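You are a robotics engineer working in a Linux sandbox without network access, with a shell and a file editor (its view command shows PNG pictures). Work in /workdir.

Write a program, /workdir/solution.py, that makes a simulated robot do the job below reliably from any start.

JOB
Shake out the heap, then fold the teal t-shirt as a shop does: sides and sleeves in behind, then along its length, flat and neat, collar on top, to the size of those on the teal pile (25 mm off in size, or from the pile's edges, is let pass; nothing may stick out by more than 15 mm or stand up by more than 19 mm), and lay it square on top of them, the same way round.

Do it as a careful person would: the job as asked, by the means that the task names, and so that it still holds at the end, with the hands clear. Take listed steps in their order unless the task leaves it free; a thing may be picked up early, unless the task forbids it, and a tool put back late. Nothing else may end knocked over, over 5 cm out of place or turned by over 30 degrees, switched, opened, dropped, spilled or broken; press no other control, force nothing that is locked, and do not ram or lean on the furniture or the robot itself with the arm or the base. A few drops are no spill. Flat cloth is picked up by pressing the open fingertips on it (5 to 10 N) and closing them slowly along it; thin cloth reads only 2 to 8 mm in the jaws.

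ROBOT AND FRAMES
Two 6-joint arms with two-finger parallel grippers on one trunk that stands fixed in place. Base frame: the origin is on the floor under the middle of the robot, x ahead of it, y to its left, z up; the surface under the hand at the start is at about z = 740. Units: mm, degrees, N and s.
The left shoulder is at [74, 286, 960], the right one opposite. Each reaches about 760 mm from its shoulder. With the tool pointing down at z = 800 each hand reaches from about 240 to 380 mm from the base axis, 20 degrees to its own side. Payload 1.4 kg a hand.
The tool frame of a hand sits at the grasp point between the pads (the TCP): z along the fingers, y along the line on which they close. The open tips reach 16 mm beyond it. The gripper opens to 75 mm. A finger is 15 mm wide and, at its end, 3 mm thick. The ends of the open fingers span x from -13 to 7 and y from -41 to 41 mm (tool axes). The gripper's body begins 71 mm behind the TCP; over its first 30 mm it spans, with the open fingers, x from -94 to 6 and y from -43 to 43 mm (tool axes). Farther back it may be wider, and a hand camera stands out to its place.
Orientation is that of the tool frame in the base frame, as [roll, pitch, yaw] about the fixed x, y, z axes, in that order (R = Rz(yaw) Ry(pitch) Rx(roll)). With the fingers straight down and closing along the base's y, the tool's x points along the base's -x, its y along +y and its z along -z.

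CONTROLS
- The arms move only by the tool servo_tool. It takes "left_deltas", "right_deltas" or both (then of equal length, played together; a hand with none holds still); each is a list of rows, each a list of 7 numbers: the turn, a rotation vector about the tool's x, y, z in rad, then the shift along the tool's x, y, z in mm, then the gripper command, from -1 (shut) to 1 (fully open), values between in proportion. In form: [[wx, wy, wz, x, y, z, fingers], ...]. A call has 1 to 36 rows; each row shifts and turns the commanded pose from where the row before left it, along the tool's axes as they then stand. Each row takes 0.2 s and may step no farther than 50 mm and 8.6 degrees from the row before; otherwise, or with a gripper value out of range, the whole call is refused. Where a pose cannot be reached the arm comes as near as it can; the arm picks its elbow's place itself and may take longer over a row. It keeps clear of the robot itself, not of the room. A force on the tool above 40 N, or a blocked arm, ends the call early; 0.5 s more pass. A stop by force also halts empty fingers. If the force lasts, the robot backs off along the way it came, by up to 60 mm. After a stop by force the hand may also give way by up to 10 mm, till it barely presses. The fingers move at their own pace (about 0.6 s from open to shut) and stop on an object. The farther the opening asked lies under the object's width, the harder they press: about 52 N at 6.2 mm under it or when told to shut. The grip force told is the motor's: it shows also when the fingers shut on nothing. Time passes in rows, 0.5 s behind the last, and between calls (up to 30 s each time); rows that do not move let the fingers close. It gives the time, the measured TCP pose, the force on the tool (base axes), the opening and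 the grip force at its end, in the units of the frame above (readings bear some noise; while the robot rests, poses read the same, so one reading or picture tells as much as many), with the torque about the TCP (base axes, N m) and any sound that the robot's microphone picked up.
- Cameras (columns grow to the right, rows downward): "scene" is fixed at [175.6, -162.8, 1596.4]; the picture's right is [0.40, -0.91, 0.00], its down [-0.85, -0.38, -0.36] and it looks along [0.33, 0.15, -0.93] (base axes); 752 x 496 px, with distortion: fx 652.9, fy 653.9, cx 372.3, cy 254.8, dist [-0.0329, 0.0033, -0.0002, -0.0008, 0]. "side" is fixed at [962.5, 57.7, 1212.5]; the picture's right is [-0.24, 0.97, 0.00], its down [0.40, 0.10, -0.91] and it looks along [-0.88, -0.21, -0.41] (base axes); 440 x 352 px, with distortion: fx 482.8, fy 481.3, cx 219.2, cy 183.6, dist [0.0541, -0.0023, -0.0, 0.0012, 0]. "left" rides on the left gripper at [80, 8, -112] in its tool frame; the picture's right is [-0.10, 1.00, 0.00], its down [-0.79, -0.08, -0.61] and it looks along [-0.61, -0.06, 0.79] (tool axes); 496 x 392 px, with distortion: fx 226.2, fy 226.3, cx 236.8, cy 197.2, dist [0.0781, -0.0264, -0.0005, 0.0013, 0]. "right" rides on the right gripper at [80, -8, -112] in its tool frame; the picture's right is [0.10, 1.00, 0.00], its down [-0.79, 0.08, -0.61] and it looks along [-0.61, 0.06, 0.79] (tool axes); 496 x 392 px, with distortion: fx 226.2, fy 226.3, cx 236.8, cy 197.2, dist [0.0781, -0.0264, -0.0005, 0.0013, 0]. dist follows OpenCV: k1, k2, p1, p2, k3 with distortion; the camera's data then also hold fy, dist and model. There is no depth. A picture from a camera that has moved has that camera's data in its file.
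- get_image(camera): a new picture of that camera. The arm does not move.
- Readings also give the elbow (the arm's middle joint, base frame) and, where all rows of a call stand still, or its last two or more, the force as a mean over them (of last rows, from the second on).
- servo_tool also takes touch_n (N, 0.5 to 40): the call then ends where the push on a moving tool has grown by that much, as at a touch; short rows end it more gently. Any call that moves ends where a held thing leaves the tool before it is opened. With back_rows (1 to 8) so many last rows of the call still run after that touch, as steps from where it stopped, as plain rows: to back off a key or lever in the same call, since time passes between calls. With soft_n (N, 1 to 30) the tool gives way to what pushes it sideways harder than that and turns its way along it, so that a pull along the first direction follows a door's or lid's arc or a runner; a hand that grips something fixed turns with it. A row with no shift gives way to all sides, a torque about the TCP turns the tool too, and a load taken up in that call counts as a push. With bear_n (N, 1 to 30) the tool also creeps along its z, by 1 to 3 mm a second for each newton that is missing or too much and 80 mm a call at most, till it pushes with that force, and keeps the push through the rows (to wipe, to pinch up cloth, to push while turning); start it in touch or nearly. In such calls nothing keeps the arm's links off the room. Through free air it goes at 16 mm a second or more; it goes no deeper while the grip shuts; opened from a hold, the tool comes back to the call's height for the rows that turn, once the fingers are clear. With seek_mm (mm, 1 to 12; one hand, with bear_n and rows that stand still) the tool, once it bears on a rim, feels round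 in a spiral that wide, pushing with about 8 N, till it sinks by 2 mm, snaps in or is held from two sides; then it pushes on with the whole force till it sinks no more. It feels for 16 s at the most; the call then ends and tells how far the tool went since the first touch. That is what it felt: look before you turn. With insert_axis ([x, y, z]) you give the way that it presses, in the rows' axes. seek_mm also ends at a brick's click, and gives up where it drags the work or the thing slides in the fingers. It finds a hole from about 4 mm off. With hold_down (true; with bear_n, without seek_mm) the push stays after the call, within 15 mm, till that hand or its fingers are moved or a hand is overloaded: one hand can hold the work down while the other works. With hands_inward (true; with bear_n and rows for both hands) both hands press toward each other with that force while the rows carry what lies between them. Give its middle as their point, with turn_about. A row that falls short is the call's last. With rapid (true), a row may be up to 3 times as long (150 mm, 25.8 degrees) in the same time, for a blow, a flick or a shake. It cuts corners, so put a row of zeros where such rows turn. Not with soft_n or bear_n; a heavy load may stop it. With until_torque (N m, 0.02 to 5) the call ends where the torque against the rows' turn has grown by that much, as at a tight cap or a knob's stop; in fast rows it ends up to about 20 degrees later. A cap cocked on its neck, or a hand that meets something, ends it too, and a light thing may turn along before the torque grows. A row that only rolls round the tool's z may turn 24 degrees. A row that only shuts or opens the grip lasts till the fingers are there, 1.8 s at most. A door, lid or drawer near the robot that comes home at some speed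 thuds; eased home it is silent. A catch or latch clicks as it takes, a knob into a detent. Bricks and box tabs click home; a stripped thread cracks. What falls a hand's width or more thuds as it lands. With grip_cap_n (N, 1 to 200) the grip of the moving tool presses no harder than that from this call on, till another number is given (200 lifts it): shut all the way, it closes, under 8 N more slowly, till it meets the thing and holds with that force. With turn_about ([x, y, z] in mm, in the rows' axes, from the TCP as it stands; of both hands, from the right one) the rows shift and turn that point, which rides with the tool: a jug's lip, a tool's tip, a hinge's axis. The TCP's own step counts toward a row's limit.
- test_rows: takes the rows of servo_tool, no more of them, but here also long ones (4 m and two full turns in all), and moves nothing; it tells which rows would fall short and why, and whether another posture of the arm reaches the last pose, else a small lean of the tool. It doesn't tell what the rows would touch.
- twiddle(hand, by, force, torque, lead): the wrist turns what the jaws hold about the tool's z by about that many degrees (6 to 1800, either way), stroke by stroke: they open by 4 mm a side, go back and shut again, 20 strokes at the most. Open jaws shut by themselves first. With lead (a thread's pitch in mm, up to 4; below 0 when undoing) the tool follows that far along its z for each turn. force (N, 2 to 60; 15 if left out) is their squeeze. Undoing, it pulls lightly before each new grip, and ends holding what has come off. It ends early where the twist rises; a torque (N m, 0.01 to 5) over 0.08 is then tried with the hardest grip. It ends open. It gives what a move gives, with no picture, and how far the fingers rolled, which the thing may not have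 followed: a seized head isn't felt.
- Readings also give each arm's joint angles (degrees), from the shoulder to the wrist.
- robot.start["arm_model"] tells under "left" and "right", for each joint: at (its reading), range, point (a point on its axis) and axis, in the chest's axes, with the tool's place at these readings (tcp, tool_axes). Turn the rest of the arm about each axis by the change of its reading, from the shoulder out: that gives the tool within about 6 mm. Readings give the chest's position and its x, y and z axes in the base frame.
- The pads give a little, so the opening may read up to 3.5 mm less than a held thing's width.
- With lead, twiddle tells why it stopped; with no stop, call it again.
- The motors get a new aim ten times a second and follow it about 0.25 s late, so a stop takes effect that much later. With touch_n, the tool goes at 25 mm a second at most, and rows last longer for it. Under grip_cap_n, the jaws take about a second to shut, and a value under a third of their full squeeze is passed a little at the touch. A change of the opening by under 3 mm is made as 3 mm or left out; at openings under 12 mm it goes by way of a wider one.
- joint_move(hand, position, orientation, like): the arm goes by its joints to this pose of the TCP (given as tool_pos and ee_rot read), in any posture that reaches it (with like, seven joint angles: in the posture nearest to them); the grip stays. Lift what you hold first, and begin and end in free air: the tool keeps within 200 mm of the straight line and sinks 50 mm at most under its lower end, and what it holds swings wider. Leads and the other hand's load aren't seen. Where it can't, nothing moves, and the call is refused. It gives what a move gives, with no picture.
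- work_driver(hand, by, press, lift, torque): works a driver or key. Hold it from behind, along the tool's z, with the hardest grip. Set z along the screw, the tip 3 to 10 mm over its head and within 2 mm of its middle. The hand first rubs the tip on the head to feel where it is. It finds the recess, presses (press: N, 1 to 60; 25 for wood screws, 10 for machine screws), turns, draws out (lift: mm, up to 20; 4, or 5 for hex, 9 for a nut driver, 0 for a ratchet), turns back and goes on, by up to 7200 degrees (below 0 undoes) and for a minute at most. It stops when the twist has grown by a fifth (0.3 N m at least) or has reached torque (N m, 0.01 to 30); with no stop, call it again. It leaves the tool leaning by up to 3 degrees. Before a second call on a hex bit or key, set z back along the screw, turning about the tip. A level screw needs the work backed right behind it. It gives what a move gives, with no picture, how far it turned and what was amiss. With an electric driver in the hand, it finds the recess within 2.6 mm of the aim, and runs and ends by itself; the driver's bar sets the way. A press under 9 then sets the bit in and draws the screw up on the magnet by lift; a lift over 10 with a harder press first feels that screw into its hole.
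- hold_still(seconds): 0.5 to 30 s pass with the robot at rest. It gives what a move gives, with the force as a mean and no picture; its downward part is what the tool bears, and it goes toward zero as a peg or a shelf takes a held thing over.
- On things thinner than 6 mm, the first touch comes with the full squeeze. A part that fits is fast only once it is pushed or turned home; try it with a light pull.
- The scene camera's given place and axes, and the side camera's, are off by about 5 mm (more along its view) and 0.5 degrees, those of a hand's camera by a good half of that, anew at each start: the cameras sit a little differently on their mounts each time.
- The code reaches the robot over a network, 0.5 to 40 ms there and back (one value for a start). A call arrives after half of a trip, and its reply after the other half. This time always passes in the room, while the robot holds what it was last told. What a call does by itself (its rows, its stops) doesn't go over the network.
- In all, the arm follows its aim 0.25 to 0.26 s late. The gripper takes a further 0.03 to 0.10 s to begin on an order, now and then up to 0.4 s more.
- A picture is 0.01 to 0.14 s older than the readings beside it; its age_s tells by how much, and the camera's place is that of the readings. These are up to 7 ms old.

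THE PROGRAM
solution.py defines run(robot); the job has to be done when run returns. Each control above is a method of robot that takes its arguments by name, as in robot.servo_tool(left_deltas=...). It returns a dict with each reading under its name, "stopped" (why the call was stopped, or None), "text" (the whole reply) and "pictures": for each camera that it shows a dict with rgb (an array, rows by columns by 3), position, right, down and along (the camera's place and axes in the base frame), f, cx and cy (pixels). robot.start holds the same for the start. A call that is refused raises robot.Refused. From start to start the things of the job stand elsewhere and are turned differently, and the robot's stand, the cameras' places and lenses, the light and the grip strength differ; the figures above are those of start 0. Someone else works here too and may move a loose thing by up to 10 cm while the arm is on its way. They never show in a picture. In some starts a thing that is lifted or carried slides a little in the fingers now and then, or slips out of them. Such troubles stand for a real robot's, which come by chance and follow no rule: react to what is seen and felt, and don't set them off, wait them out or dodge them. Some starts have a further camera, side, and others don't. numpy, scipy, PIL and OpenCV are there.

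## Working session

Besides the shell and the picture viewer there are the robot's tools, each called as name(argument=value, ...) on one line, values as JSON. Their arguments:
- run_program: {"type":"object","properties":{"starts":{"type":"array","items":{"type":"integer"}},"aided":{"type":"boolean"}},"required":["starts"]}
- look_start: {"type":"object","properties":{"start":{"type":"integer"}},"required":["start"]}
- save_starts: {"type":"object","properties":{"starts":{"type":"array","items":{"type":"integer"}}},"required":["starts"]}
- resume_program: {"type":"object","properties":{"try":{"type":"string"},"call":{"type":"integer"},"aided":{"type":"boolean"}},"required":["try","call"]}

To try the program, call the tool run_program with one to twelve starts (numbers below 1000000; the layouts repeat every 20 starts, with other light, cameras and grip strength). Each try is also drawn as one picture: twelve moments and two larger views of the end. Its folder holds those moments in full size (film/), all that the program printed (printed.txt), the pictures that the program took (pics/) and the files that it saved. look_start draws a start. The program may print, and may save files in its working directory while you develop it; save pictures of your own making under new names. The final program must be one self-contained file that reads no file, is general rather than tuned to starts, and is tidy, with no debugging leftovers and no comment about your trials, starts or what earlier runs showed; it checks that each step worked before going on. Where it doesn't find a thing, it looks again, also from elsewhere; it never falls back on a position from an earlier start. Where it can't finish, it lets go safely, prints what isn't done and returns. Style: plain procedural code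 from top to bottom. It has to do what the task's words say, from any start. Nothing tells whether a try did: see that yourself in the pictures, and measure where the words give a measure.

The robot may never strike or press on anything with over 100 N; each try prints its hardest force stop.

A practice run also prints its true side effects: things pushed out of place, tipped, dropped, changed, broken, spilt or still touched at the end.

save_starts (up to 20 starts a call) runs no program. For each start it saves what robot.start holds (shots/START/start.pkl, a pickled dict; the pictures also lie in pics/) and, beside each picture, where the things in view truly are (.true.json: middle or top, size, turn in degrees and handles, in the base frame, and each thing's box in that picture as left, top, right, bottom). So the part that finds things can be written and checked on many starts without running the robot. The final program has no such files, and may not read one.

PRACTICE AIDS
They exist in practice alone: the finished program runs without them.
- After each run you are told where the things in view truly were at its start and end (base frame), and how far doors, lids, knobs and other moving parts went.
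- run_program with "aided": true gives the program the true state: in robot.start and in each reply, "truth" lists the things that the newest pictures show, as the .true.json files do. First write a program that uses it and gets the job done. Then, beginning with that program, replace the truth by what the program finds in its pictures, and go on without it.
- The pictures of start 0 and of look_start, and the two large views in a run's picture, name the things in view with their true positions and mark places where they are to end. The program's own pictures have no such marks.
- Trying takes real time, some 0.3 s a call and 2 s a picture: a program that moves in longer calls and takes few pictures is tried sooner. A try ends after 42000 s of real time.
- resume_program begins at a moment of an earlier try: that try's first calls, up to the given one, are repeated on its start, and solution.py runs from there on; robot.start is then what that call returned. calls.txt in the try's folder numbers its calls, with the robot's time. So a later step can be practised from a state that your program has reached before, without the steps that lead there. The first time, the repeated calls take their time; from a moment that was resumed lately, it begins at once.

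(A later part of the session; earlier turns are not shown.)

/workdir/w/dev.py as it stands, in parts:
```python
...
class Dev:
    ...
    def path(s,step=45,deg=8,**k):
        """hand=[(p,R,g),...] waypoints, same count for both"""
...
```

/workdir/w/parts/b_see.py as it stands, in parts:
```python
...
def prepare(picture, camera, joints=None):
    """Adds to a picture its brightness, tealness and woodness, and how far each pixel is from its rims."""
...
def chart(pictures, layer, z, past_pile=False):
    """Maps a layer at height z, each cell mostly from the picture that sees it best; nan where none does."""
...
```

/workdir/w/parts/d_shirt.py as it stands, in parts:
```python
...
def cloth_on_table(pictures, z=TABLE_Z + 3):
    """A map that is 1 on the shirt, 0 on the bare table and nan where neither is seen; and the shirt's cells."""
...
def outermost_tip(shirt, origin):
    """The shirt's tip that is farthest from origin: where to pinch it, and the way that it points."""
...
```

run_program(starts=[20,27,32,33], aided=true)

```text
start 20: the program ran to its end; ended at 99 s after 67 calls; force stops 0; side effects: shirt board was pushed out of place; cupboard door is still touched; shop shirt is still touched; picture: runs/011_start20/film.png
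truly, at the start (base frame, mm): teal t-shirt middle [497.0, -159.0, 784.0], its own corners (two of the hem, then the upper outer ends) [[482.0, -252.0, 744.0], [482.0, -144.0, 742.0], [599.0, -268.0, 752.0], [422.0, -211.0, 741.0]], the middle of its top edge [556.0, -61.0, 745.0], 12% lying open; folded teal t-shirt middle [355.0, -511.0, 777.0], turned -103.0 degrees; folded teal t-shirt middle [360.0, -518.0, 758.0], turned -105.0 degrees; shirt board middle [362.0, -517.0, 744.0], turned -104.0 degrees
truly, at the end (base frame, mm): teal t-shirt middle [388.0, 303.0, 855.0], its own corners (two of the hem, then the upper outer ends) [[310.0, 43.0, 742.0], [414.0, 250.0, 769.0], [376.0, 375.0, 1147.0], [423.0, 159.0, 741.0]], the middle of its top edge [456.0, 405.0, 876.0], 16% lying open; smoked cupboard door middle [98.0, 506.0, 1228.0], turned to -0.0 degrees (shut 0.0, open 110.0); folded teal t-shirt middle [325.0, -634.0, 777.0], turned -102.0 degrees; folded teal t-shirt middle [330.0, -640.0, 758.0], turned -104.0 degrees; shirt board middle [331.0, -646.0, 744.0], turned -103.0 degrees
truly, parts that move: smoked cupboard door turns from 0 (shut) to 110 (open) degrees: 0 at the start, 0 to 0 on the way, -0 at the end

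start 27: the program ran to its end; ended at 37 s after 26 calls; force stops 1, the hardest at 40 N; side effects: none; picture: runs/011_start27/film.png
truly, at the start (base frame, mm): teal t-shirt middle [453.0, -151.0, 784.0], its own corners (two of the hem, then the upper outer ends) [[442.0, -245.0, 744.0], [436.0, -137.0, 742.0], [560.0, -254.0, 752.0], [381.0, -207.0, 741.0]], the middle of its top edge [505.0, -50.0, 745.0], 12% lying open; folded teal t-shirt middle [326.0, -578.0, 777.0], turned -88.0 degrees; folded teal t-shirt middle [333.0, -583.0, 758.0], turned -90.0 degrees; shirt board middle [335.0, -582.0, 744.0], turned -89.0 degrees
truly, at the end (base frame, mm): teal t-shirt middle [453.0, -151.0, 784.0], its own corners (two of the hem, then the upper outer ends) [[442.0, -245.0, 744.0], [436.0, -137.0, 742.0], [560.0, -254.0, 752.0], [381.0, -207.0, 741.0]], the middle of its top edge [505.0, -50.0, 745.0], 12% lying open; folded teal t-shirt middle [326.0, -578.0, 777.0], turned -88.0 degrees; shirt board middle [335.0, -582.0, 744.0], turned -89.0 degrees; folded teal t-shirt middle [333.0, -583.0, 758.0], turned -90.0 degrees
truly, parts that move: smoked cupboard door turns from 0 (shut) to 110 (open) degrees: 0 at the start, 0 to 0 on the way, 0 at the end

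start 32: the program ran to its end; ended at 73 s after 51 calls; force stops 0; side effects: shirt board was pushed out of place; shop shirt is still touched; picture: runs/011_start32/film.png
truly, at the start (base frame, mm): teal t-shirt middle [468.0, 49.0, 784.0], its own corners (two of the hem, then the upper outer ends) [[500.0, -40.0, 744.0], [448.0, 55.0, 742.0], [610.0, 3.0, 752.0], [428.0, -33.0, 741.0]], the middle of its top edge [472.0, 163.0, 745.0], 12% lying open
truly, at the end (base frame, mm): teal t-shirt middle [467.0, 50.0, 783.0], its own corners (two of the hem, then the upper outer ends) [[499.0, -40.0, 744.0], [447.0, 55.0, 742.0], [610.0, 3.0, 752.0], [427.0, -32.0, 741.0]], the middle of its top edge [472.0, 163.0, 744.0], 12% lying open

start 33: the program ran to its end; ended at 101 s after 66 calls; force stops 0; side effects: shirt board was pushed out of place; shop shirt is still touched; picture: runs/011_start33/film.png
truly, at the start (base frame, mm): teal t-shirt middle [526.0, 46.0, 784.0], its own corners (two of the hem, then the upper outer ends) [[502.0, 137.0, 744.0], [546.0, 39.0, 742.0], [388.0, 103.0, 752.0], [573.0, 125.0, 741.0]], the middle of its top edge [514.0, -67.0, 745.0], 12% lying open
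truly, at the end (base frame, mm): teal t-shirt middle [496.0, -2.0, 1127.0], its own corners (two of the hem, then the upper outer ends) [[494.0, -387.0, 1289.0], [540.0, -89.0, 987.0], [496.0, 351.0, 1323.0], [479.0, -140.0, 836.0]], the middle of its top edge [500.0, 207.0, 976.0], 15% lying open
```

```bash
cd /workdir/runs; for s in 20 27 32 33; do echo == $s; grep -v '^ *\[\?[0-9]* *servo' 011_start$s/log.txt | cut -c1-260 | head -70; done
```

```text
== 20
#1 1r 1.5s 4R  |l 335,256,1116 e1,-6,5 F-0,-0,0 w0.0 |r 335,-295,1111 e-2,5,-0 F2,0,2 w0.0
#3 2r 4.0s 9R  |l 470,169,1036 e-1,-0,2 F-2,-0,-1 w0.0 |r 351,-113,1100 e-0,2,0 F1,-0,1 w0.0
#6 2r 7.7s 15R  |l 370,91,1200 e-0,1,-5 F1,0,-2 w0.0 |r 443,-522,1093 e-1,-1,5 F-4,0,-2 w0.0
LOOK 8
    T [[482, -252, 744], [482, -144, 742], [599, -268, 752], [422, -211, 741]] neck [556, -61, 745] open 0.12 top 884.0
#9 2r 10.0s 8R  |l 334,262,1110 e-1,0,-1 F1,0,1 w0.0 |r 337,-302,1113 e-0,-2,2 F1,-1,2 w0.0
#10 1r 11.2s 3R  |l 299,292,936 e-1,-8,-4 F1,-1,1 w0.0 |r 299,-297,940 e-1,3,1 F1,0,-0 w0.0
#13 1r 12.9s 5R  |l 596,294,941 e-4,-6,1 F-4,0,-0 w0.0 |r 595,-306,943 e-5,-6,3 F-4,0,-2 w0.0
#16 1r 14.6s 5R  |l 302,202,941 e2,2,1 F2,-0,-0 w0.0 |r 302,-200,938 e2,0,-2 F2,0,0 w0.0
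#19 2r 16.9s 8R  |l 348,328,941 e-2,-2,1 F-3,-0,-1 w0.0 |r 348,-331,940 e-1,-1,0 F-1,1,-0 w0.0
#22 1r 18.6s 4R  |l 336,261,1112 e2,-1,1 F1,0,0 w0.0 |r 338,-301,1109 e1,-1,-2 F-0,1,-1 w0.0
CAL {'table': array([ 553.4, -421.5,  -14.6]), 'board': array([ 360.9, -516.7,  -13.7])} {'left': array([-0.1, -0.6, -0.4,  0.9,  0.2, -1.9, -1.3, -0.1,  1.4, -0.2, -0. ,  0. , -1.3, -0.3, -1.4]), 'right': array([ 0.2, -0.5, -0.5, -0.1,  0.9, -0.6,  0.5,  1. ,
[ 380. -420.   -8.]
MARK cal 22 16:14:17
    T [[482, -252, 744], [482, -144, 742], [599, -268, 752], [422, -211, 741]] neck [556, -61, 745] open 0.12 top 884.0
    board [362.0, -517.0, 744.0] -14.0 [ 360.9 -516.7  -13.7]
#23 8r 34.1s 7R  |r 408,-330,828 e2,-0,6 F0,-0,2 w74.7
#24 1r 35.1s 2  |r 405,-331,776 e1,-1,5 F0,-0,1 w74.7
#25 1r 35.8s 1  |r 404,-331,756 e-0,-1,7 F0,0,2 w74.8
#26 2r 37.8s 7  |r 379,-466,757 e14,18,9 F1,7,9 w74.6
#27 1r 38.8s 2  |r 374,-476,758 e24,27,10 F5,9,11 w74.5
#28 1r 39.5s 1  |r 367,-488,758 e28,24,10 F6,8,11 w74.5
#29 2r 41.5s 7  |r 373,-459,946 e-1,2,-6 F-1,1,-1 w74.7
#30 1r 43.4s 6R  |r 339,-302,1110 e2,-2,-1 F-1,-0,-2 w74.7
#31 2r 45.8s 9R  |l 469,168,1035 e-2,-1,1 F-2,-0,-1 w0.0 |r 353,-118,1104 e1,-3,4 F-0,-0,-0 w0.0
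#34 2r 49.5s 15R  |l 370,84,1200 e-0,-6,-4 F0,-1,-1 w0.0 |r 441,-525,1090 e-3,-4,3 F-3,-0,-1 w0.0
LOOK 36
    T [[482, -252, 744], [482, -144, 742], [599, -268, 752], [422, -211, 741]] neck [556, -61, 745] open 0.12 top 884.0
#37 2r 52.2s 8R  |l 336,260,1111 e2,-1,-0 F2,-1,3 w0.0 |r 335,-302,1112 e-2,-2,1 F2,-0,0 w0.0
MARK room 37 16:14:42
    T [[482, -252, 744], [482, -144, 742], [599, -268, 752], [422, -211, 741]] neck [556, -61, 745] open 0.12 top 884.0
    board [331.0, -646.0, 744.0] -13.0 [ 330.3 -646.1  -12.5]
#38 2r 54.6s 9R  |l 468,167,1036 e-3,-2,2 F-2,-1,-1 w0.0 |r 351,-115,1104 e-0,-0,4 F0,-1,1 w0.0
#41 2r 58.4s 15R  |l 371,86,1203 e1,-4,-2 F0,3,-2 w0.0 |r 445,-520,1093 e0,0,5 F-2,1,-0 w0.0
LOOK 43
    T [[482, -252, 744], [482, -144, 742], [599, -268, 752], [422, -211, 741]] neck [556, -61, 745] open 0.12 top 884.0
#44 2r 61.0s 8R  |l 336,262,1112 e1,1,1 F2,-1,2 w0.0 |r 339,-301,1109 e2,-1,-2 F1,-0,2 w0.0
#45 1r 62.7s 6R  |r 606,-264,830 e7,-9,14 F0,0,0 w52.2
#46 3r 63.7s 2  |r 603,-263,776 e5,-7,12 F-1,-0,1 w52.2
#47 11r 64.8s 3  |r 613,-253,757 e17,-2,31 F-0,-1,5 w52.3
#48 14r 66.2s 1  |r 613,-250,755 e18,1,30 F-0,0,6 w2.9
#49 39r 69.4s 13  |r 423,102,772 e3,-1,8 F-3,-3,2 w2.9
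#50 12r 70.3s 1  |r 425,104,771 e5,1,7 F-2,-2,-0 w29.9
#51 18r 71.9s 5  |r 423,104,936 e2,1,-11 F0,0,-2 w29.9
#52 3r 74.0s 8R  |r 340,-302,1112 e3,-2,1 F2,0,2 w29.9
#53 2r 76.4s 9R  |l 467,168,1036 e-3,-1,2 F-3,0,-1 w0.0 |r 350,-116,1099 e-1,-1,-0 F-1,-1,-1 w0.0
#56 2r 80.1s 15R  |l 372,88,1202 e2,-2,-3 F0,1,-1 w0.0 |r 441,-521,1091 e-3,-1,4 F-3,0,-3 w0.0
LOOK 58
    T [[503, -230, 743], [471, -119, 741], [430, 106, 760], [434, -202, 741]] neck [400, 48, 743] open 0.15 top 844.0
#59 2r 82.8s 8R  |l 336,261,1114 e2,-1,3 F0,-0,1 w0.0 |r 338,-304,1111 e2,-4,-0 F1,-0,2 w0.0
#60 1r 84.5s 6R  |l 463,102,830 e5,-4,9 F1,-0,1 w52.1
#61 7r 85.5s 2  |l 460,101,778 e3,-6,8 F1,0,1 w52.1
#62 15r 86.6s 3  |l 461,102,762 e6,-8,27 F0,1,12 w52.0
#63 21r 88.0s 1  |l 464,96,761 e9,-14,26 F-1,0,9 w5.1
#64 14r 88.9s 2R  |r 290,-459,1114 e4,-0,3 F0,1,-2 w0.0
#65 52r 92.7s 15R  |l 353,-17,1476 e6,-1,-10 F-2,2,-6 w4.8
#66 29r 95.6s 8R  |l 353,-18,1476 e7,-3,-10 F-2,2,-6 w4.8
#67 36r 98.8s 12 stopped in row 12 (left hand): the arm was blocked; the commanded pose is now the measured one |l 395,381,1163 e2,-12,5 F-0,-1,-0 w4.7
Traceback (most recent call last):
  File "solution.py", line 10, in run
    shake_out(); mark('shaken')
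    ~~~~~~~~~^^
  File "/workdir/w/parts/d_shirt.py", line 116, in shake_out
    carry({"left": [(380, 180, 1380), (400, 390, 1150)]}, {"left": 0}, 50, 0.1)
    ~~~~~^^^^^^^^^^^^^^^^^^^^^^^^^^^^^^^^^^^^^^^^^^^^^^^^^^^^^^^^^^^^^^^^^^^^^^
  File "/workdir/w/parts/c_hands.py", line 76, in carry
    play(poses, grip)
    ~~~~^^^^^^^^^^^^^
  File "/workdir/w/parts/a_motion.py", line 144, in play
    raise Trouble(reply["stopped"] or "an arm fell short of its aim")
== 27
#1 1r 1.5s 4R  |l 333,263,1111 e-1,1,-0 F1,-1,1 w0.0 |r 336,-299,1107 e-1,1,-4 F-1,-0,-2 w0.0
#3 2r 4.0s 9R  |l 468,168,1035 e-2,-1,1 F-4,0,-1 w0.0 |r 350,-115,1103 e-2,-0,3 F0,0,1 w0.0
#6 2r 7.6s 15R  |l 371,87,1199 e2,-3,-6 F0,0,-1 w0.0 |r 444,-521,1089 e-0,-1,1 F-2,0,-1 w0.0
LOOK 8
    T [[442, -245, 744], [436, -137, 742], [560, -254, 752], [381, -207, 741]] neck [505, -50, 745] open 0.12 top 884.0
#9 1r 9.9s 8R  |l 336,261,1111 e1,-0,0 F2,-1,2 w0.0 |r 337,-303,1112 e-0,-3,0 F2,-1,3 w0.0
#10 1r 11.0s 3R  |l 298,299,941 e-2,-1,1 F1,-1,0 w0.0 |r 300,-302,941 e-0,-2,1 F1,0,0 w0.0
#13 1r 12.7s 5R  |l 597,298,945 e-3,-2,5 F-1,-0,0 w0.0 |r 600,-298,941 e0,2,1 F-3,0,-1 w0.0
#16 1r 14.4s 5R  |l 301,199,939 e1,-1,-1 F2,-1,0 w0.0 |r 300,-201,940 e0,-1,0 F3,0,1 w0.0
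#19 2r 16.6s 8R  |l 348,328,940 e-2,-2,0 F-1,0,-1 w0.0 |r 349,-330,942 e-1,0,2 F-1,0,-0 w0.0
#22 1r 18.2s 4R  |l 336,261,1108 e2,-0,-4 F0,0,-1 w0.0 |r 338,-299,1108 e1,1,-3 F2,1,1 w0.0
CAL {'table': array([ 521.1, -408.6,  -11.6]), 'board': array([ 331. , -579.2,    1.1])} {'left': array([-0.6, -0.8,  0. ,  1.1,  1.1,  1.8, -1.7,  0.9,  0.9, -0.5, -0.2, -0.2,  0.7,  4.1, -1.1]), 'right': array([ 0.4,  0.3, -0.3,  5. , -1.9, -4.4,  2.5, -1.2,
[ 380. -430.   -2.]
MARK cal 22 16:14:17
    T [[442, -245, 744], [436, -137, 742], [560, -254, 752], [381, -207, 741]] neck [505, -50, 745] open 0.12 top 884.0
    board [335.0, -582.0, 744.0] 1.0 [ 331.  -579.2    1.1]
#23 9r 34.3s 7R  |r 325,-389,831 e3,2,4 F2,0,1 w74.6
#24 1r 35.2s 2  |r 325,-390,780 e3,1,4 F-0,1,2 w74.6
#25 0r 36.0s 1  |r 323,-390,758 e1,1,5 F-1,1,9 w74.6
#26 1r 37.1s 5 stopped in row 4 (right hand): the force on the tool passed its limit at 40 N (the readings are from after the stop); the commanded pose is now the measured one |r 325,-399,759 e3,93,4 F1,1,2 w74.6
Traceback (most recent call last):
  File "solution.py", line 9, in run
    make_room(); mark('room')
    ~~~~~~~~~^^
  File "/workdir/w/parts/d_shirt.py", line 79, in make_room
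    move_board(board - (*(overlap + 10) * unit(board[2] + 90), 0), 20)
    ~~~~~~~~~~^^^^^^^^^^^^^^^^^^^^^^^^^^^^^^^^^^^^^^^^^^^^^^^^^^^^^^^^
  File "/workdir/w/parts/c_hands.py", line 187, in move_board
    push_board(goal)
    ~~~~~~~~~~^^^^^^
  File "/workdir/w/parts/c_hands.py", line 172, in push_board
    carry({"right": [at_height(start, TABLE_Z - 4), at_height(end, TABLE_Z - 4)]},
    ~~~~~^^^^^^^^^^^^^^^^^^^^^^^^^^^^^^^^^^^^^^^^^^^^^^^^^^^^^^^^^^^^^^^^^^^^^^^^^
  File "/workdir/w/parts/c_hands.py", line 76, in carry
    play(poses, grip)
    ~~~~^^^^^^^^^^^^^
  File "/workdir/w/parts/a_motion.py", line 144, in play
    raise Trouble(reply["stopped"] or "an arm fell short of its aim")
a_motion.Trouble: stopped in row 4 (right hand): the force on the tool passed its limit at 40 N (the readings are from after the stop); the commanded pose is now the measured one
== 32
#1 1r 1.4s 4R  |l 333,262,1108 e-1,0,-3 F-2,-0,-2 w0.0 |r 338,-300,1113 e1,-0,2 F1,1,1 w0.0
#3 2r 3.9s 9R  |l 469,168,1035 e-1,-0,2 F-2,-1,-1 w0.0 |r 351,-115,1102 e0,0,2 F0,-0,-1 w0.0
#6 2r 7.7s 15R  |l 371,87,1199 e1,-3,-6 F1,-1,1 w0.0 |r 443,-520,1089 e-2,-0,2 F1,1,0 w0.0
LOOK 8
    T [[500, -40, 744], [448, 55, 742], [610, 3, 752], [428, -33, 741]] neck [472, 163, 745] open 0.12 top 884.0
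#9 2r 10.0s 8R  |l 335,261,1111 e1,-0,-0 F1,-0,-0 w0.0 |r 338,-302,1112 e1,-2,0 F0,-1,1 w0.0
#10 1r 11.2s 3R  |l 300,301,943 e-0,1,3 F0,0,-0 w0.0 |r 301,-300,942 e1,-0,2 F1,-1,1 w0.0
#13 1r 12.9s 5R  |l 599,303,945 e-1,3,5 F-0,0,0 w0.0 |r 599,-302,944 e-1,-2,4 F-0,0,0 w0.0
#16 1r 14.6s 5R  |l 300,201,940 e0,1,0 F1,-0,1 w0.0 |r 302,-202,937 e2,-2,-3 F1,-0,1 w0.0
#19 2r 16.9s 8R  |l 350,330,941 e-0,-0,1 F-2,0,-0 w0.0 |r 351,-329,940 e1,1,0 F1,1,0 w0.0
#22 1r 18.4s 4R  |l 335,261,1109 e1,-0,-2 F0,1,-2 w0.0 |r 340,-298,1109 e3,2,-2 F0,0,-1 w0.0
CAL {'table': array([ 644.5, -153.9,   14.3]), 'board': array([ 544.9, -381.6,   13.4])} {'left': array([ 0.6, -0.2, -0.3,  4.3, -1.9, -1.1,  2.3, -0.9,  1.3, -0.2,  0.3,  0. ,  3.2,  2.3, -0.3]), 'right': array([-0.1,  0.7,  0.1, -3.5,  0.5,  2. , -0. , -0.8,
[ 435. -330.    5.]
MARK cal 22 16:14:20
    T [[500, -40, 744], [448, 55, 742], [610, 3, 752], [428, -33, 741]] neck [472, 163, 745] open 0.12 top 884.0
    board [545.0, -380.0, 744.0] 13.0 [ 544.9 -381.6   13.4]
#23 11r 36.6s 9R  |r 506,-190,830 e2,1,4 F-2,-1,1 w75.0
#24 1r 37.7s 2  |r 507,-190,779 e2,1,5 F3,2,0 w75.0
#25 1r 38.4s 1  |r 508,-189,759 e3,1,7 F-0,-0,-0 w75.0
#26 3r 41.0s 10  |r 551,-380,755 e0,8,5 F-5,2,1 w75.0
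#27 1r 41.7s 1  |r 552,-386,755 e1,10,5 F-3,2,1 w75.0
#28 2r 43.5s 6  |r 541,-364,943 e-2,-1,-11 F-4,-2,-1 w75.0
#29 2r 45.6s 8R  |r 338,-300,1111 e1,-0,-0 F1,0,2 w75.0
#30 2r 48.0s 9R  |l 469,168,1034 e-2,-1,1 F-1,-0,0 w0.0 |r 351,-114,1102 e-0,1,2 F0,-0,-0 w0.0
#33 2r 51.7s 15R  |l 371,86,1200 e1,-4,-5 F-0,0,-2 w0.0 |r 443,-520,1091 e-1,0,3 F-3,1,-1 w0.0
LOOK 35
    T [[500, -40, 744], [448, 55, 742], [610, 3, 752], [428, -33, 741]] neck [472, 163, 745] open 0.12 top 884.0
#36 2r 54.6s 8R  |l 335,261,1111 e1,-0,-0 F1,-0,1 w0.0 |r 337,-301,1111 e0,-1,0 F0,-0,0 w0.0
MARK room 36 16:14:47
    T [[500, -40, 744], [448, 55, 742], [610, 3, 752], [428, -33, 741]] neck [472, 163, 745] open 0.12 top 884.0
    board [589.0, -551.0, 744.0] 14.0 [ 586.9 -552.9   14.4]
#37 2r 56.9s 9R  |l 468,168,1036 e-2,-1,2 F-2,-1,-1 w0.0 |r 351,-115,1102 e-1,0,3 F-0,-1,-0 w0.0
#40 2r 60.6s 15R  |l 371,86,1201 e1,-4,-4 F0,-0,0 w0.0 |r 443,-518,1091 e-2,2,3 F-3,0,-3 w0.0
LOOK 42
    T [[500, -40, 744], [448, 55, 742], [610, 3, 752], [428, -33, 741]] neck [472, 163, 745] open 0.12 top 884.0
#43 2r 63.4s 8R  |l 335,261,1111 e1,-0,0 F0,-1,0 w0.0 |r 339,-302,1112 e2,-2,0 F1,0,2 w0.0
#44 1r 65.4s 7R  |l 406,-106,834 e0,-6,6 F-0,-1,1 w52.4
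#45 5r 66.3s 2  |l 407,-105,784 e1,-6,8 F1,-2,1 w52.4
#46 8r 67.5s 3  |l 405,-105,768 e0,-9,30 F-3,-1,11 w52.4
#47 11r 68.6s 1  |l 407,-104,768 e2,-8,30 F-2,1,10 w0.0
#48 11r 69.8s 3  |l 402,-95,772 e-3,0,-11 F0,-1,-2 w52.3
#49 11r 70.9s 3  |l 406,-102,768 e-2,-4,39 F-7,7,13 w51.7
#50 10r 72.1s 1  |l 409,-105,768 e1,-7,39 F-5,3,13 w0.0
#51 9r 73.2s 3  |l 404,-100,774 e-4,-1,-10 F2,-3,-2 w52.1
Traceback (most recent call last):
  File "solution.py", line 10, in run
    shake_out(); mark('shaken')
    ~~~~~~~~~^^
  File "/workdir/w/parts/d_shirt.py", line 107, in shake_out
    pinch({hand: spot}, {hand: across(direction, hand, spot)}, 0.4)
    ~~~~~^^^^^^^^^^^^^^^^^^^^^^^^^^^^^^^^^^^^^^^^^^^^^^^^^^^^^^^^^^
  File "/workdir/w/parts/c_hands.py", line 125, in pinch
    raise Trouble("the fingers did not pick up the cloth")
a_motion.Trouble: the fingers did not pick up the cloth
== 33
#1 1r 1.6s 5R  |l 334,262,1106 e-1,1,-5 F-1,1,-2 w0.0 |r 338,-298,1110 e1,2,-2 F0,0,3 w0.0
#3 2r 4.0s 9R  |l 467,168,1035 e-3,-1,2 F-3,-0,-0 w0.0 |r 351,-116,1099 e-1,-1,-0 F0,-0,-0 w0.0
#6 2r 7.6s 15R  |l 372,88,1200 e3,-2,-5 F1,-0,1 w0.0 |r 442,-521,1090 e-2,-1,3 F0,0,0 w0.0
LOOK 8
    T [[502, 137, 744], [546, 39, 742], [388, 103, 752], [573, 125, 741]] neck [514, -67, 745] open 0.12 top 884.0
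#9 1r 9.9s 8R  |l 334,260,1112 e0,-1,1 F2,-1,3 w0.0 |r 336,-302,1112 e-1,-2,0 F2,-1,2 w0.0
#10 1r 11.0s 3R  |l 300,298,942 e-0,-2,2 F1,-2,2 w0.0 |r 300,-301,938 e0,-1,-1 F-0,0,0 w0.0
#13 1r 12.6s 5R  |l 598,299,945 e-2,-1,5 F-5,0,-1 w0.0 |r 599,-302,941 e-1,-2,1 F1,0,0 w0.0
#16 1r 14.2s 5R  |l 302,199,943 e2,-1,3 F3,-0,-0 w0.0 |r 301,-200,938 e1,-0,-2 F1,-0,0 w0.0
#19 1r 16.4s 8R  |l 347,328,940 e-3,-2,0 F-2,-0,-1 w0.0 |r 348,-330,940 e-2,0,-0 F-3,0,-0 w0.0
#22 1r 17.9s 4R  |l 336,261,1110 e2,-0,-1 F-2,1,-3 w0.0 |r 339,-299,1108 e2,1,-4 F0,0,-0 w0.0
CAL {'table': array([ 644.9, -194.6,    9.9]), 'board': array([ 576.3, -344.6,   16.8])} {'left': array([ 0.3, -0.5, -0.8,  0.2, -1.2, -5.3, -0.9, -0.3, -0.8, -0.2, -0.2, -0.3,  1.8,  0.2, -2.9]), 'right': array([ 0.1,  0.5, -0.1,  0.8, -1.3, -0.1, -1.1, -0.4,
[ 425. -330.    4.]
MARK cal 22 16:14:19
    T [[502, 137, 744], [546, 39, 742], [388, 103, 752], [573, 125, 741]] neck [514, -67, 745] open 0.12 top 884.0
    board [578.0, -345.0, 744.0] 17.0 [ 576.3 -344.6   16.8]
#23 11r 36.0s 9R  |r 520,-153,829 e2,2,5 F-1,-0,1 w75.2
#24 9r 37.0s 2  |r 521,-152,779 e2,3,7 F-0,-0,0 w75.2
#25 7r 37.7s 1  |r 522,-151,757 e2,3,7 F0,-1,2 w75.2
#26 21r 40.4s 11  |r 596,-392,757 e1,8,5 F-5,2,2 w75.2
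#27 1r 41.1s 1  |r 596,-400,758 e3,9,6 F3,1,1 w75.2
#28 2r 42.9s 6  |r 585,-375,947 e-0,-1,-7 F-4,0,-2 w75.2
#29 2r 45.2s 9R  |r 337,-301,1110 e-0,-1,-1 F0,1,1 w75.2
#30 2r 47.5s 9R  |l 467,168,1035 e-4,-1,2 F-2,0,-0 w0.0 |r 349,-116,1102 e-2,-1,2 F1,1,1 w0.0
#33 2r 51.1s 15R  |l 372,88,1201 e2,-2,-4 F1,0,0 w0.0 |r 443,-519,1090 e-1,1,2 F-3,1,-2 w0.0
LOOK 35
    T [[502, 137, 744], [547, 39, 742], [388, 103, 752], [573, 125, 741]] neck [514, -68, 744] open 0.12 top 868.0
#36 2r 53.9s 8R  |l 336,260,1112 e1,-1,1 F1,-2,1 w0.0 |r 336,-302,1111 e-1,-2,0 F-0,-0,0 w0.0
MARK room 36 16:15:20
    T [[502, 137, 744], [547, 39, 742], [388, 103, 752], [573, 125, 741]] neck [514, -68, 744] open 0.12 top 868.0
    board [645.0, -559.0, 744.0] 18.0 [ 643.  -559.4   17.3]
#37 2r 56.3s 9R  |l 469,167,1036 e-2,-2,3 F-0,1,0 w0.0 |r 350,-115,1102 e-2,-0,2 F-1,-0,-0 w0.0
#40 2r 59.9s 15R  |l 372,87,1200 e2,-3,-5 F1,0,-1 w0.0 |r 442,-520,1088 e-2,-0,1 F-3,1,-3 w0.0
LOOK 42
    T [[502, 137, 744], [547, 39, 742], [388, 103, 752], [573, 125, 741]] neck [514, -68, 744] open 0.12 top 868.0
#43 2r 62.5s 8R  |l 336,261,1112 e2,-0,1 F-0,-1,0 w0.0 |r 336,-301,1111 e-1,-1,0 F-1,0,-0 w0.0
#44 1r 64.4s 7R  |l 385,80,831 e3,-2,8 F-2,1,0 w52.4
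#45 4r 65.4s 2  |l 385,80,779 e3,-3,8 F1,-0,2 w52.4
#46 11r 66.5s 3  |l 389,76,757 e9,-8,18 F-1,1,7 w52.0
#47 71r 72.0s 1  |l 396,72,758 e17,-12,19 F-1,1,7 w4.0
#48 14r 73.0s 2R  |r 286,-458,1110 e-1,1,-1 F-1,0,-2 w0.0
#49 43r 76.8s 16R  |l 358,-24,1471 e2,-4,-11 F0,-2,2 w4.0
#50 22r 79.4s 8R  |l 357,-19,1480 e1,0,-2 F0,-1,0 w4.0
#51 22r 82.3s 12  |l 396,390,1153 e1,-2,-2 F-1,-0,-0 w3.6
#52 20r 85.1s 11R  |r 350,-113,1100 e-1,2,0 F-0,1,1 w0.0
#54 15r 86.8s 6R  |r 442,-522,1093 e-2,-2,5 F-2,-0,-2 w0.0
LOOK 55
    T [[424, -39, 742], [371, 253, 744], [401, 388, 1172], [286, 101, 741]] neck [382, 400, 798] open 0.22 top 1183.0
#56 18r 89.1s 8R  |r 420,-12,833 e2,3,6 F-0,-1,1 w52.0
#57 9r 90.0s 2  |r 420,-12,781 e2,4,6 F0,1,0 w52.0
#58 9r 91.2s 3  |r 424,-9,761 e7,9,21 F-0,-1,6 w52.0
#59 17r 93.5s 1  |r 425,-4,761 e8,14,21 F-1,-1,6 w3.6
MARK shaken 59 16:20:06
    T [[424, -6, 742], [371, 253, 744], [401, 389, 1172], [286, 101, 741]] neck [382, 399, 798] open 0.22 top 1183.0
    board [645.0, -559.0, 744.0] 18.0 [ 643.  -559.4   17.3]
#60 23r 96.5s 12R  |l 495,273,1300 e-3,-2,-3 F-2,0,-3 w3.6 |r 482,-312,1305 e-1,4,-5 F-2,1,-5 w3.2
#61 5r 97.2s 1  |l 495,286,1300 e-2,-4,-3 F-1,-1,-1 w3.6 |r 482,-326,1307 e-1,5,-3 F-2,1,-5 w3.2
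#62 5r 98.0s 1  |l 496,299,1299 e-1,-6,-4 F0,-1,3 w3.6 |r 481,-340,1308 e-2,5,-2 F1,0,-0 w3.2
#63 6r 98.8s 1  |l 497,314,1298 e-1,-5,-4 F0,-1,-1 w3.6 |r 481,-356,1307 e-2,5,-3 F-1,2,-5 w3.2
#64 5r 99.5s 1  |l 496,329,1299 e-2,-6,-4 F-2,-1,-5 w3.6 |r 482,-370,1307 e-1,6,-3 F-2,1,-2 w3.2
#65 6r 100.3s 1  |l 496,342,1301 e-2,-8,-2 F-2,-2,-3 w3.6 |r 482,-383,1306 e-1,8,-4 F-1,2,-2 w3.2
#66 6r 101.2s 1  |l 496,355,1301 e-2,-10,-2 F2,-2,2 w3.6 |r 481,-389,1306 e-3,17,-4 F-1,2,-2 w3.2
   !! right hand out of reach, approached as far as the arm can: row 1 (row 1: the arm can't take that pose from this posture; short by 8.0 mm and 0.0 degrees)
Traceback (most recent call last):
  File "solution.py", line 11, in run
    spread_out(); mark('spread')
    ~~~~~~~~~~^^
  File "/workdir/w/parts/d_shirt.py", line 124, in spread_out
    length = hold_up(np.array([500.0, -20.0]), 0, np.linalg.norm(tip_of("left") - tip_of("right")), 1300)
  File "/workdir/w/parts/d_shirt.py", line 97, in hold_up
```

View /workdir/runs/011_start20/film.png

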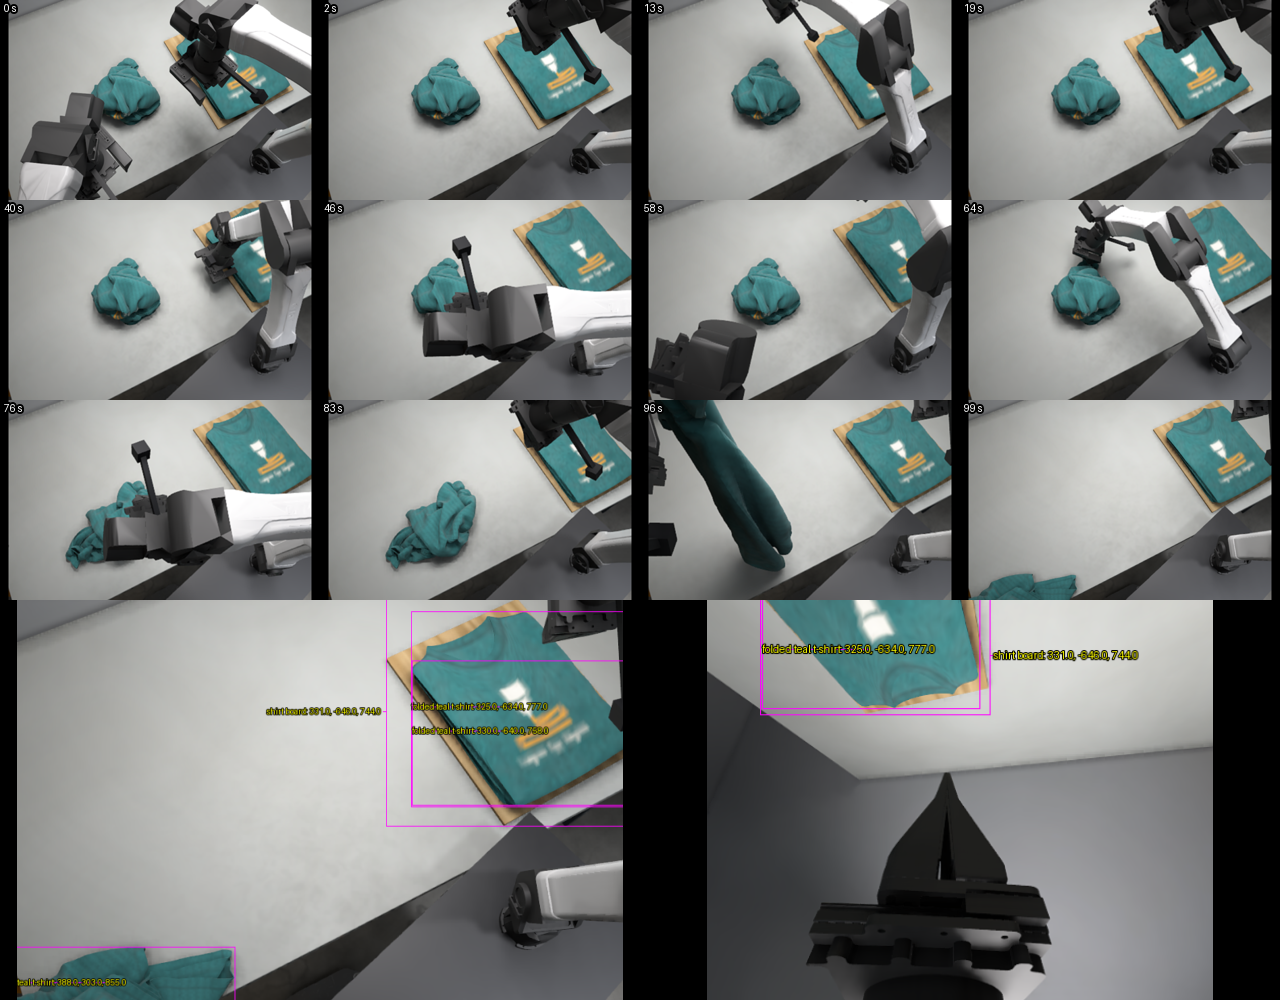

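View /workdir/runs/011_start27/film.png

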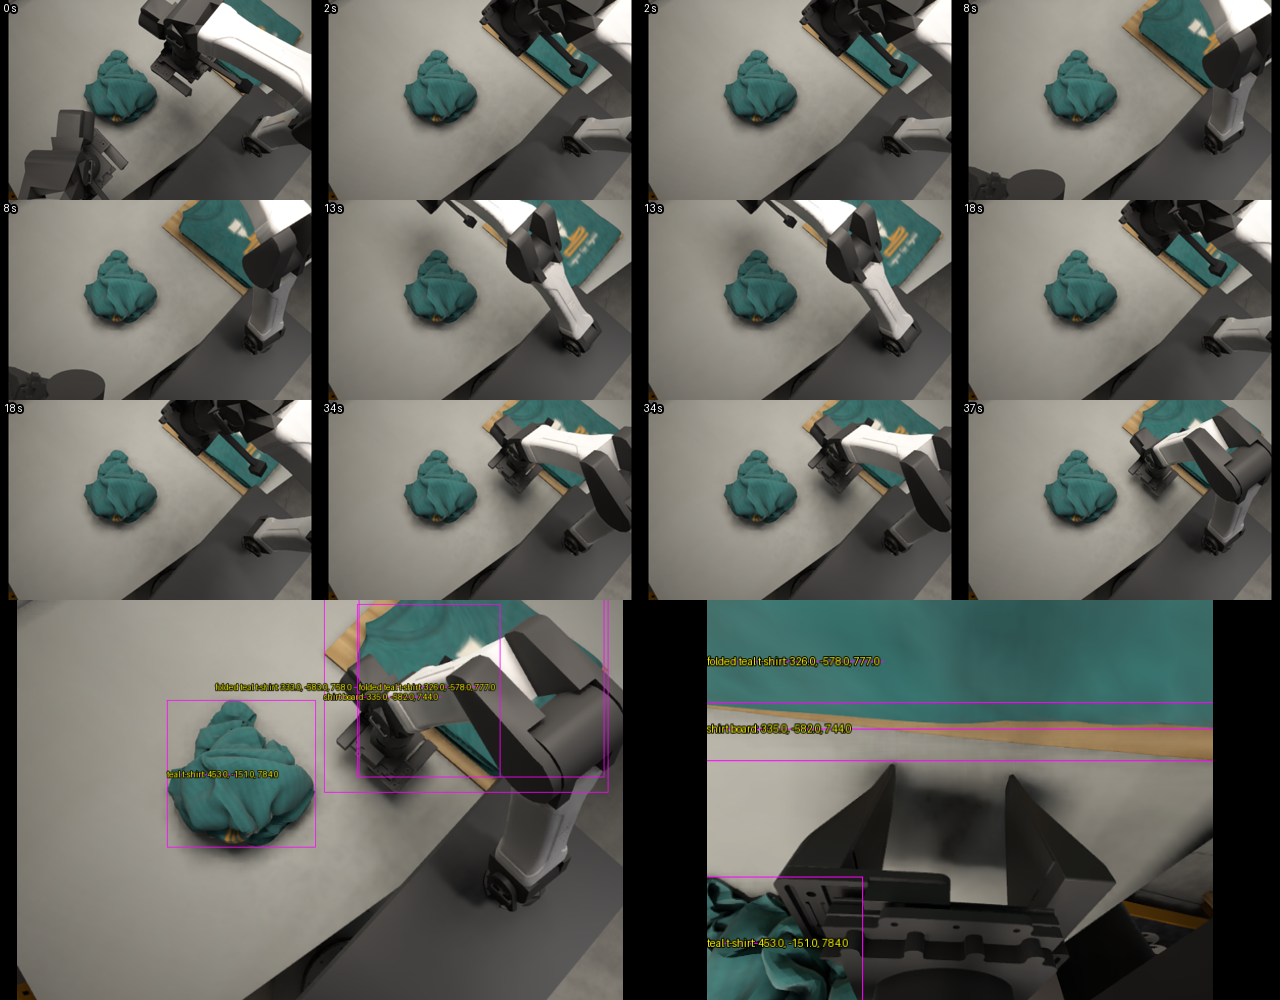

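```bash
cd /workdir; cat w/u.py; cat > w/vl.py <<'E'
import sys,pickle; sys.path.insert(0,'/workdir/w'); sys.path.insert(0,'/workdir/w/parts')
import numpy as np, cv2, glob, importlib, os
for f in sorted(glob.glob('/workdir/w/parts/?_*.py')): exec('from %s import *'%os.path.basename(f)[:-3])
np.set_printoptions(precision=1,suppress=True,linewidth=200,legacy='1.25')
def load(path):
    P,w,e,t=pickle.load(open(path,'rb')); world.update(w); errors.update(e)
    return [prepare(p,p['camera'],p['joints']) for p in P],t
def px(p,s=1): # map image: x up, y left
    c=(np.asarray(p,float)[...,:2]-MAP_ORIGIN)/CELL
    return np.stack([(MAP_XY.shape[1]-1-c[...,1])*s,(MAP_XY.shape[0]-1-c[...,0])*s],-1)
def img(field,s=1):
    f=np.asarray(field,np.float32)
    if f.ndim==2: f=np.dstack([f]*3)
    bad=np.isnan(f).any(2); a=(np.nan_to_num(f).clip(0,1)*255).astype(np.uint8); a[bad]=(90,0,90)
    a=np.ascontiguousarray(a[::-1,::-1]); return cv2.resize(a,None,fx=s,fy=s,interpolation=cv2.INTER_CUBIC) if s!=1 else a
def colour(P,z=743,s=1,gain=1.5): return img(chart(P,'colour',z).clip(0,9)**0.7*gain*0.7,s)
def line(a,pts,c=(255,0,0),s=1,closed=False): cv2.polylines(a,[(px(pts,s)*8+(s-1)*4).round().astype(np.int32)],closed,c,1,cv2.LINE_AA,3)
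def dot(a,p,c=(255,0,0),s=1,r=3): cv2.circle(a,tuple((px(p,s)+(s-1)/2).round().astype(int)),r,c,1)
def crop(a,x0,x1,y0,y1,s=1):
    (u0,v0),(u1,v1)=px([(x1,y1),(x0,y0)],s).astype(int); return a[max(v0,0):v1,max(u0,0):u1]
def truthdots(a,t,s=1):
    sh=t.get('teal t-shirt')
    if sh and 'own_corners' in sh:
        for p in sh['own_corners']: dot(a,p,(255,255,0),s)
def save(name,rows):
    if isinstance(rows,np.ndarray): rows=[[rows]]
    R=[np.hstack([np.pad(a,((0,max(b.shape[0] for b in r)-a.shape[0]),(0,4),(0,0))) for a in r]) for r in rows]
    W=max(r.shape[1] for r in R); A=np.vstack([np.pad(r,((0,4),(0,W-r.shape[1]),(0,0))) for r in R])
    cv2.imwrite('/workdir/w/'+name,A[...,::-1])
E
cat > w/t1.py <<'E'
from vl import *
P,t=load('/workdir/runs/011_start32/look_042.pkl')
f,sh=cloth_on_table(P,752); a=colour(P); b=img(f); spot,d=outermost_tip(sh,MAP_XY[sh].mean(0)); dot(b,spot); truthdots(a,t)
save('o.png',[[a,b],[p['rgb'][::2,::2] for p in P]])
E
cd w; python3 t1.py; ls ../runs/011_start20/pics | head -40; ls ../runs/011_start20/film; ls ../shots | head -30
```

```text
import numpy as np,cv2,json,pickle
def loadpic(png):
    p=json.load(open(png[:-4]+'.json'))
    for k in ('position','right','down','along','dist'): p[k]=np.array(p[k],float)
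    p['rgb']=cv2.imread(png)[:,:,::-1].copy()
    return p
def project(p,P):
    P=np.asarray(P,float); d=P-p['position']
    z=d@p['along']; zz=np.maximum(z,1e-3); x=d@p['right']/zz; y=d@p['down']/zz
    k1,k2,p1,p2,k3=p['dist']; r2=x*x+y*y
    ok=(z>1)&(r2<2.6)
    r2=np.minimum(r2,4)
    s=1+k1*r2+k2*r2**2+k3*r2**3
    u=p['f']*(x*s+2*p1*x*y+p2*(r2+2*x*x))+p['cx']; v=p['fy']*(y*s+p1*(r2+2*y*y)+2*p2*x*y)+p['cy']
    return np.stack([np.where(ok,u,-99),np.where(ok,v,-99)],-1)
def ortho(p,z=740,x0=-50,x1=1150,y0=-850,y1=750,res=2.0):
    xs=np.arange(x1,x0,-res); ys=np.arange(y1,y0,-res)
    X,Y=np.meshgrid(xs,ys,indexing='ij')
    uv=project(p,np.stack([X,Y,np.full_like(X,z)],-1)).astype(np.float32)
    im=cv2.remap(np.ascontiguousarray(p['rgb'][:,:,::-1]),uv[...,0],uv[...,1],cv2.INTER_LINEAR)
    return im,(lambda x,y:(int(round((y1-y)/res)),int(round((x1-x)/res))))
def grid(im,f,step=100):
    for x in range(0,1200,step):
        for y in range(-800,800,step):
            cv2.circle(im,f(x,y),3 if (x%500==0 and y%500==0) else 1,(0,0,255),-1)
    return im
def tile(ims,n):
    h=max(i.shape[0] for i in ims); w=max(i.shape[1] for i in ims)
    ims=[cv2.copyMakeBorder(i,0,h-i.shape[0]+2,0,w-i.shape[1]+2,cv2.BORDER_CONSTANT,value=(255,255,255)) for i in ims]
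    while len(ims)%n: ims.append(ims[0]*0)
    return np.vstack([np.hstack(ims[i:i+n]) for i in range(0,len(ims),n)])
000_left.json
000_left.png
000_right.json
000_right.png
000_scene.json
000_scene.png
000_side.json
000_side.png
002_scene.json
002_scene.png
004_left.json
004_left.png
005_right.json
005_right.png
008_left.json
008_left.png
009_right.json
009_right.png
012_left.json
012_left.png
013_right.json
013_right.png
016_left.json
016_left.png
017_right.json
017_right.png
019_left.json
019_left.png
020_right.json
020_right.png
022_left.json
022_left.png
023_right.json
023_right.png
038_left.json
038_left.png
039_right.json
039_right.png
041_left.json
041_left.png
00_0s.png
01_2s.png
02_13s.png
03_19s.png
04_40s.png
05_46s.png
06_58s.png
07_64s.png
08_76s.png
09_83s.png
10_96s.png
11_99s.png
0
1
10
11
12
13
14
15
16
17
18
19
2
3
4
5
6
7
8
9
```

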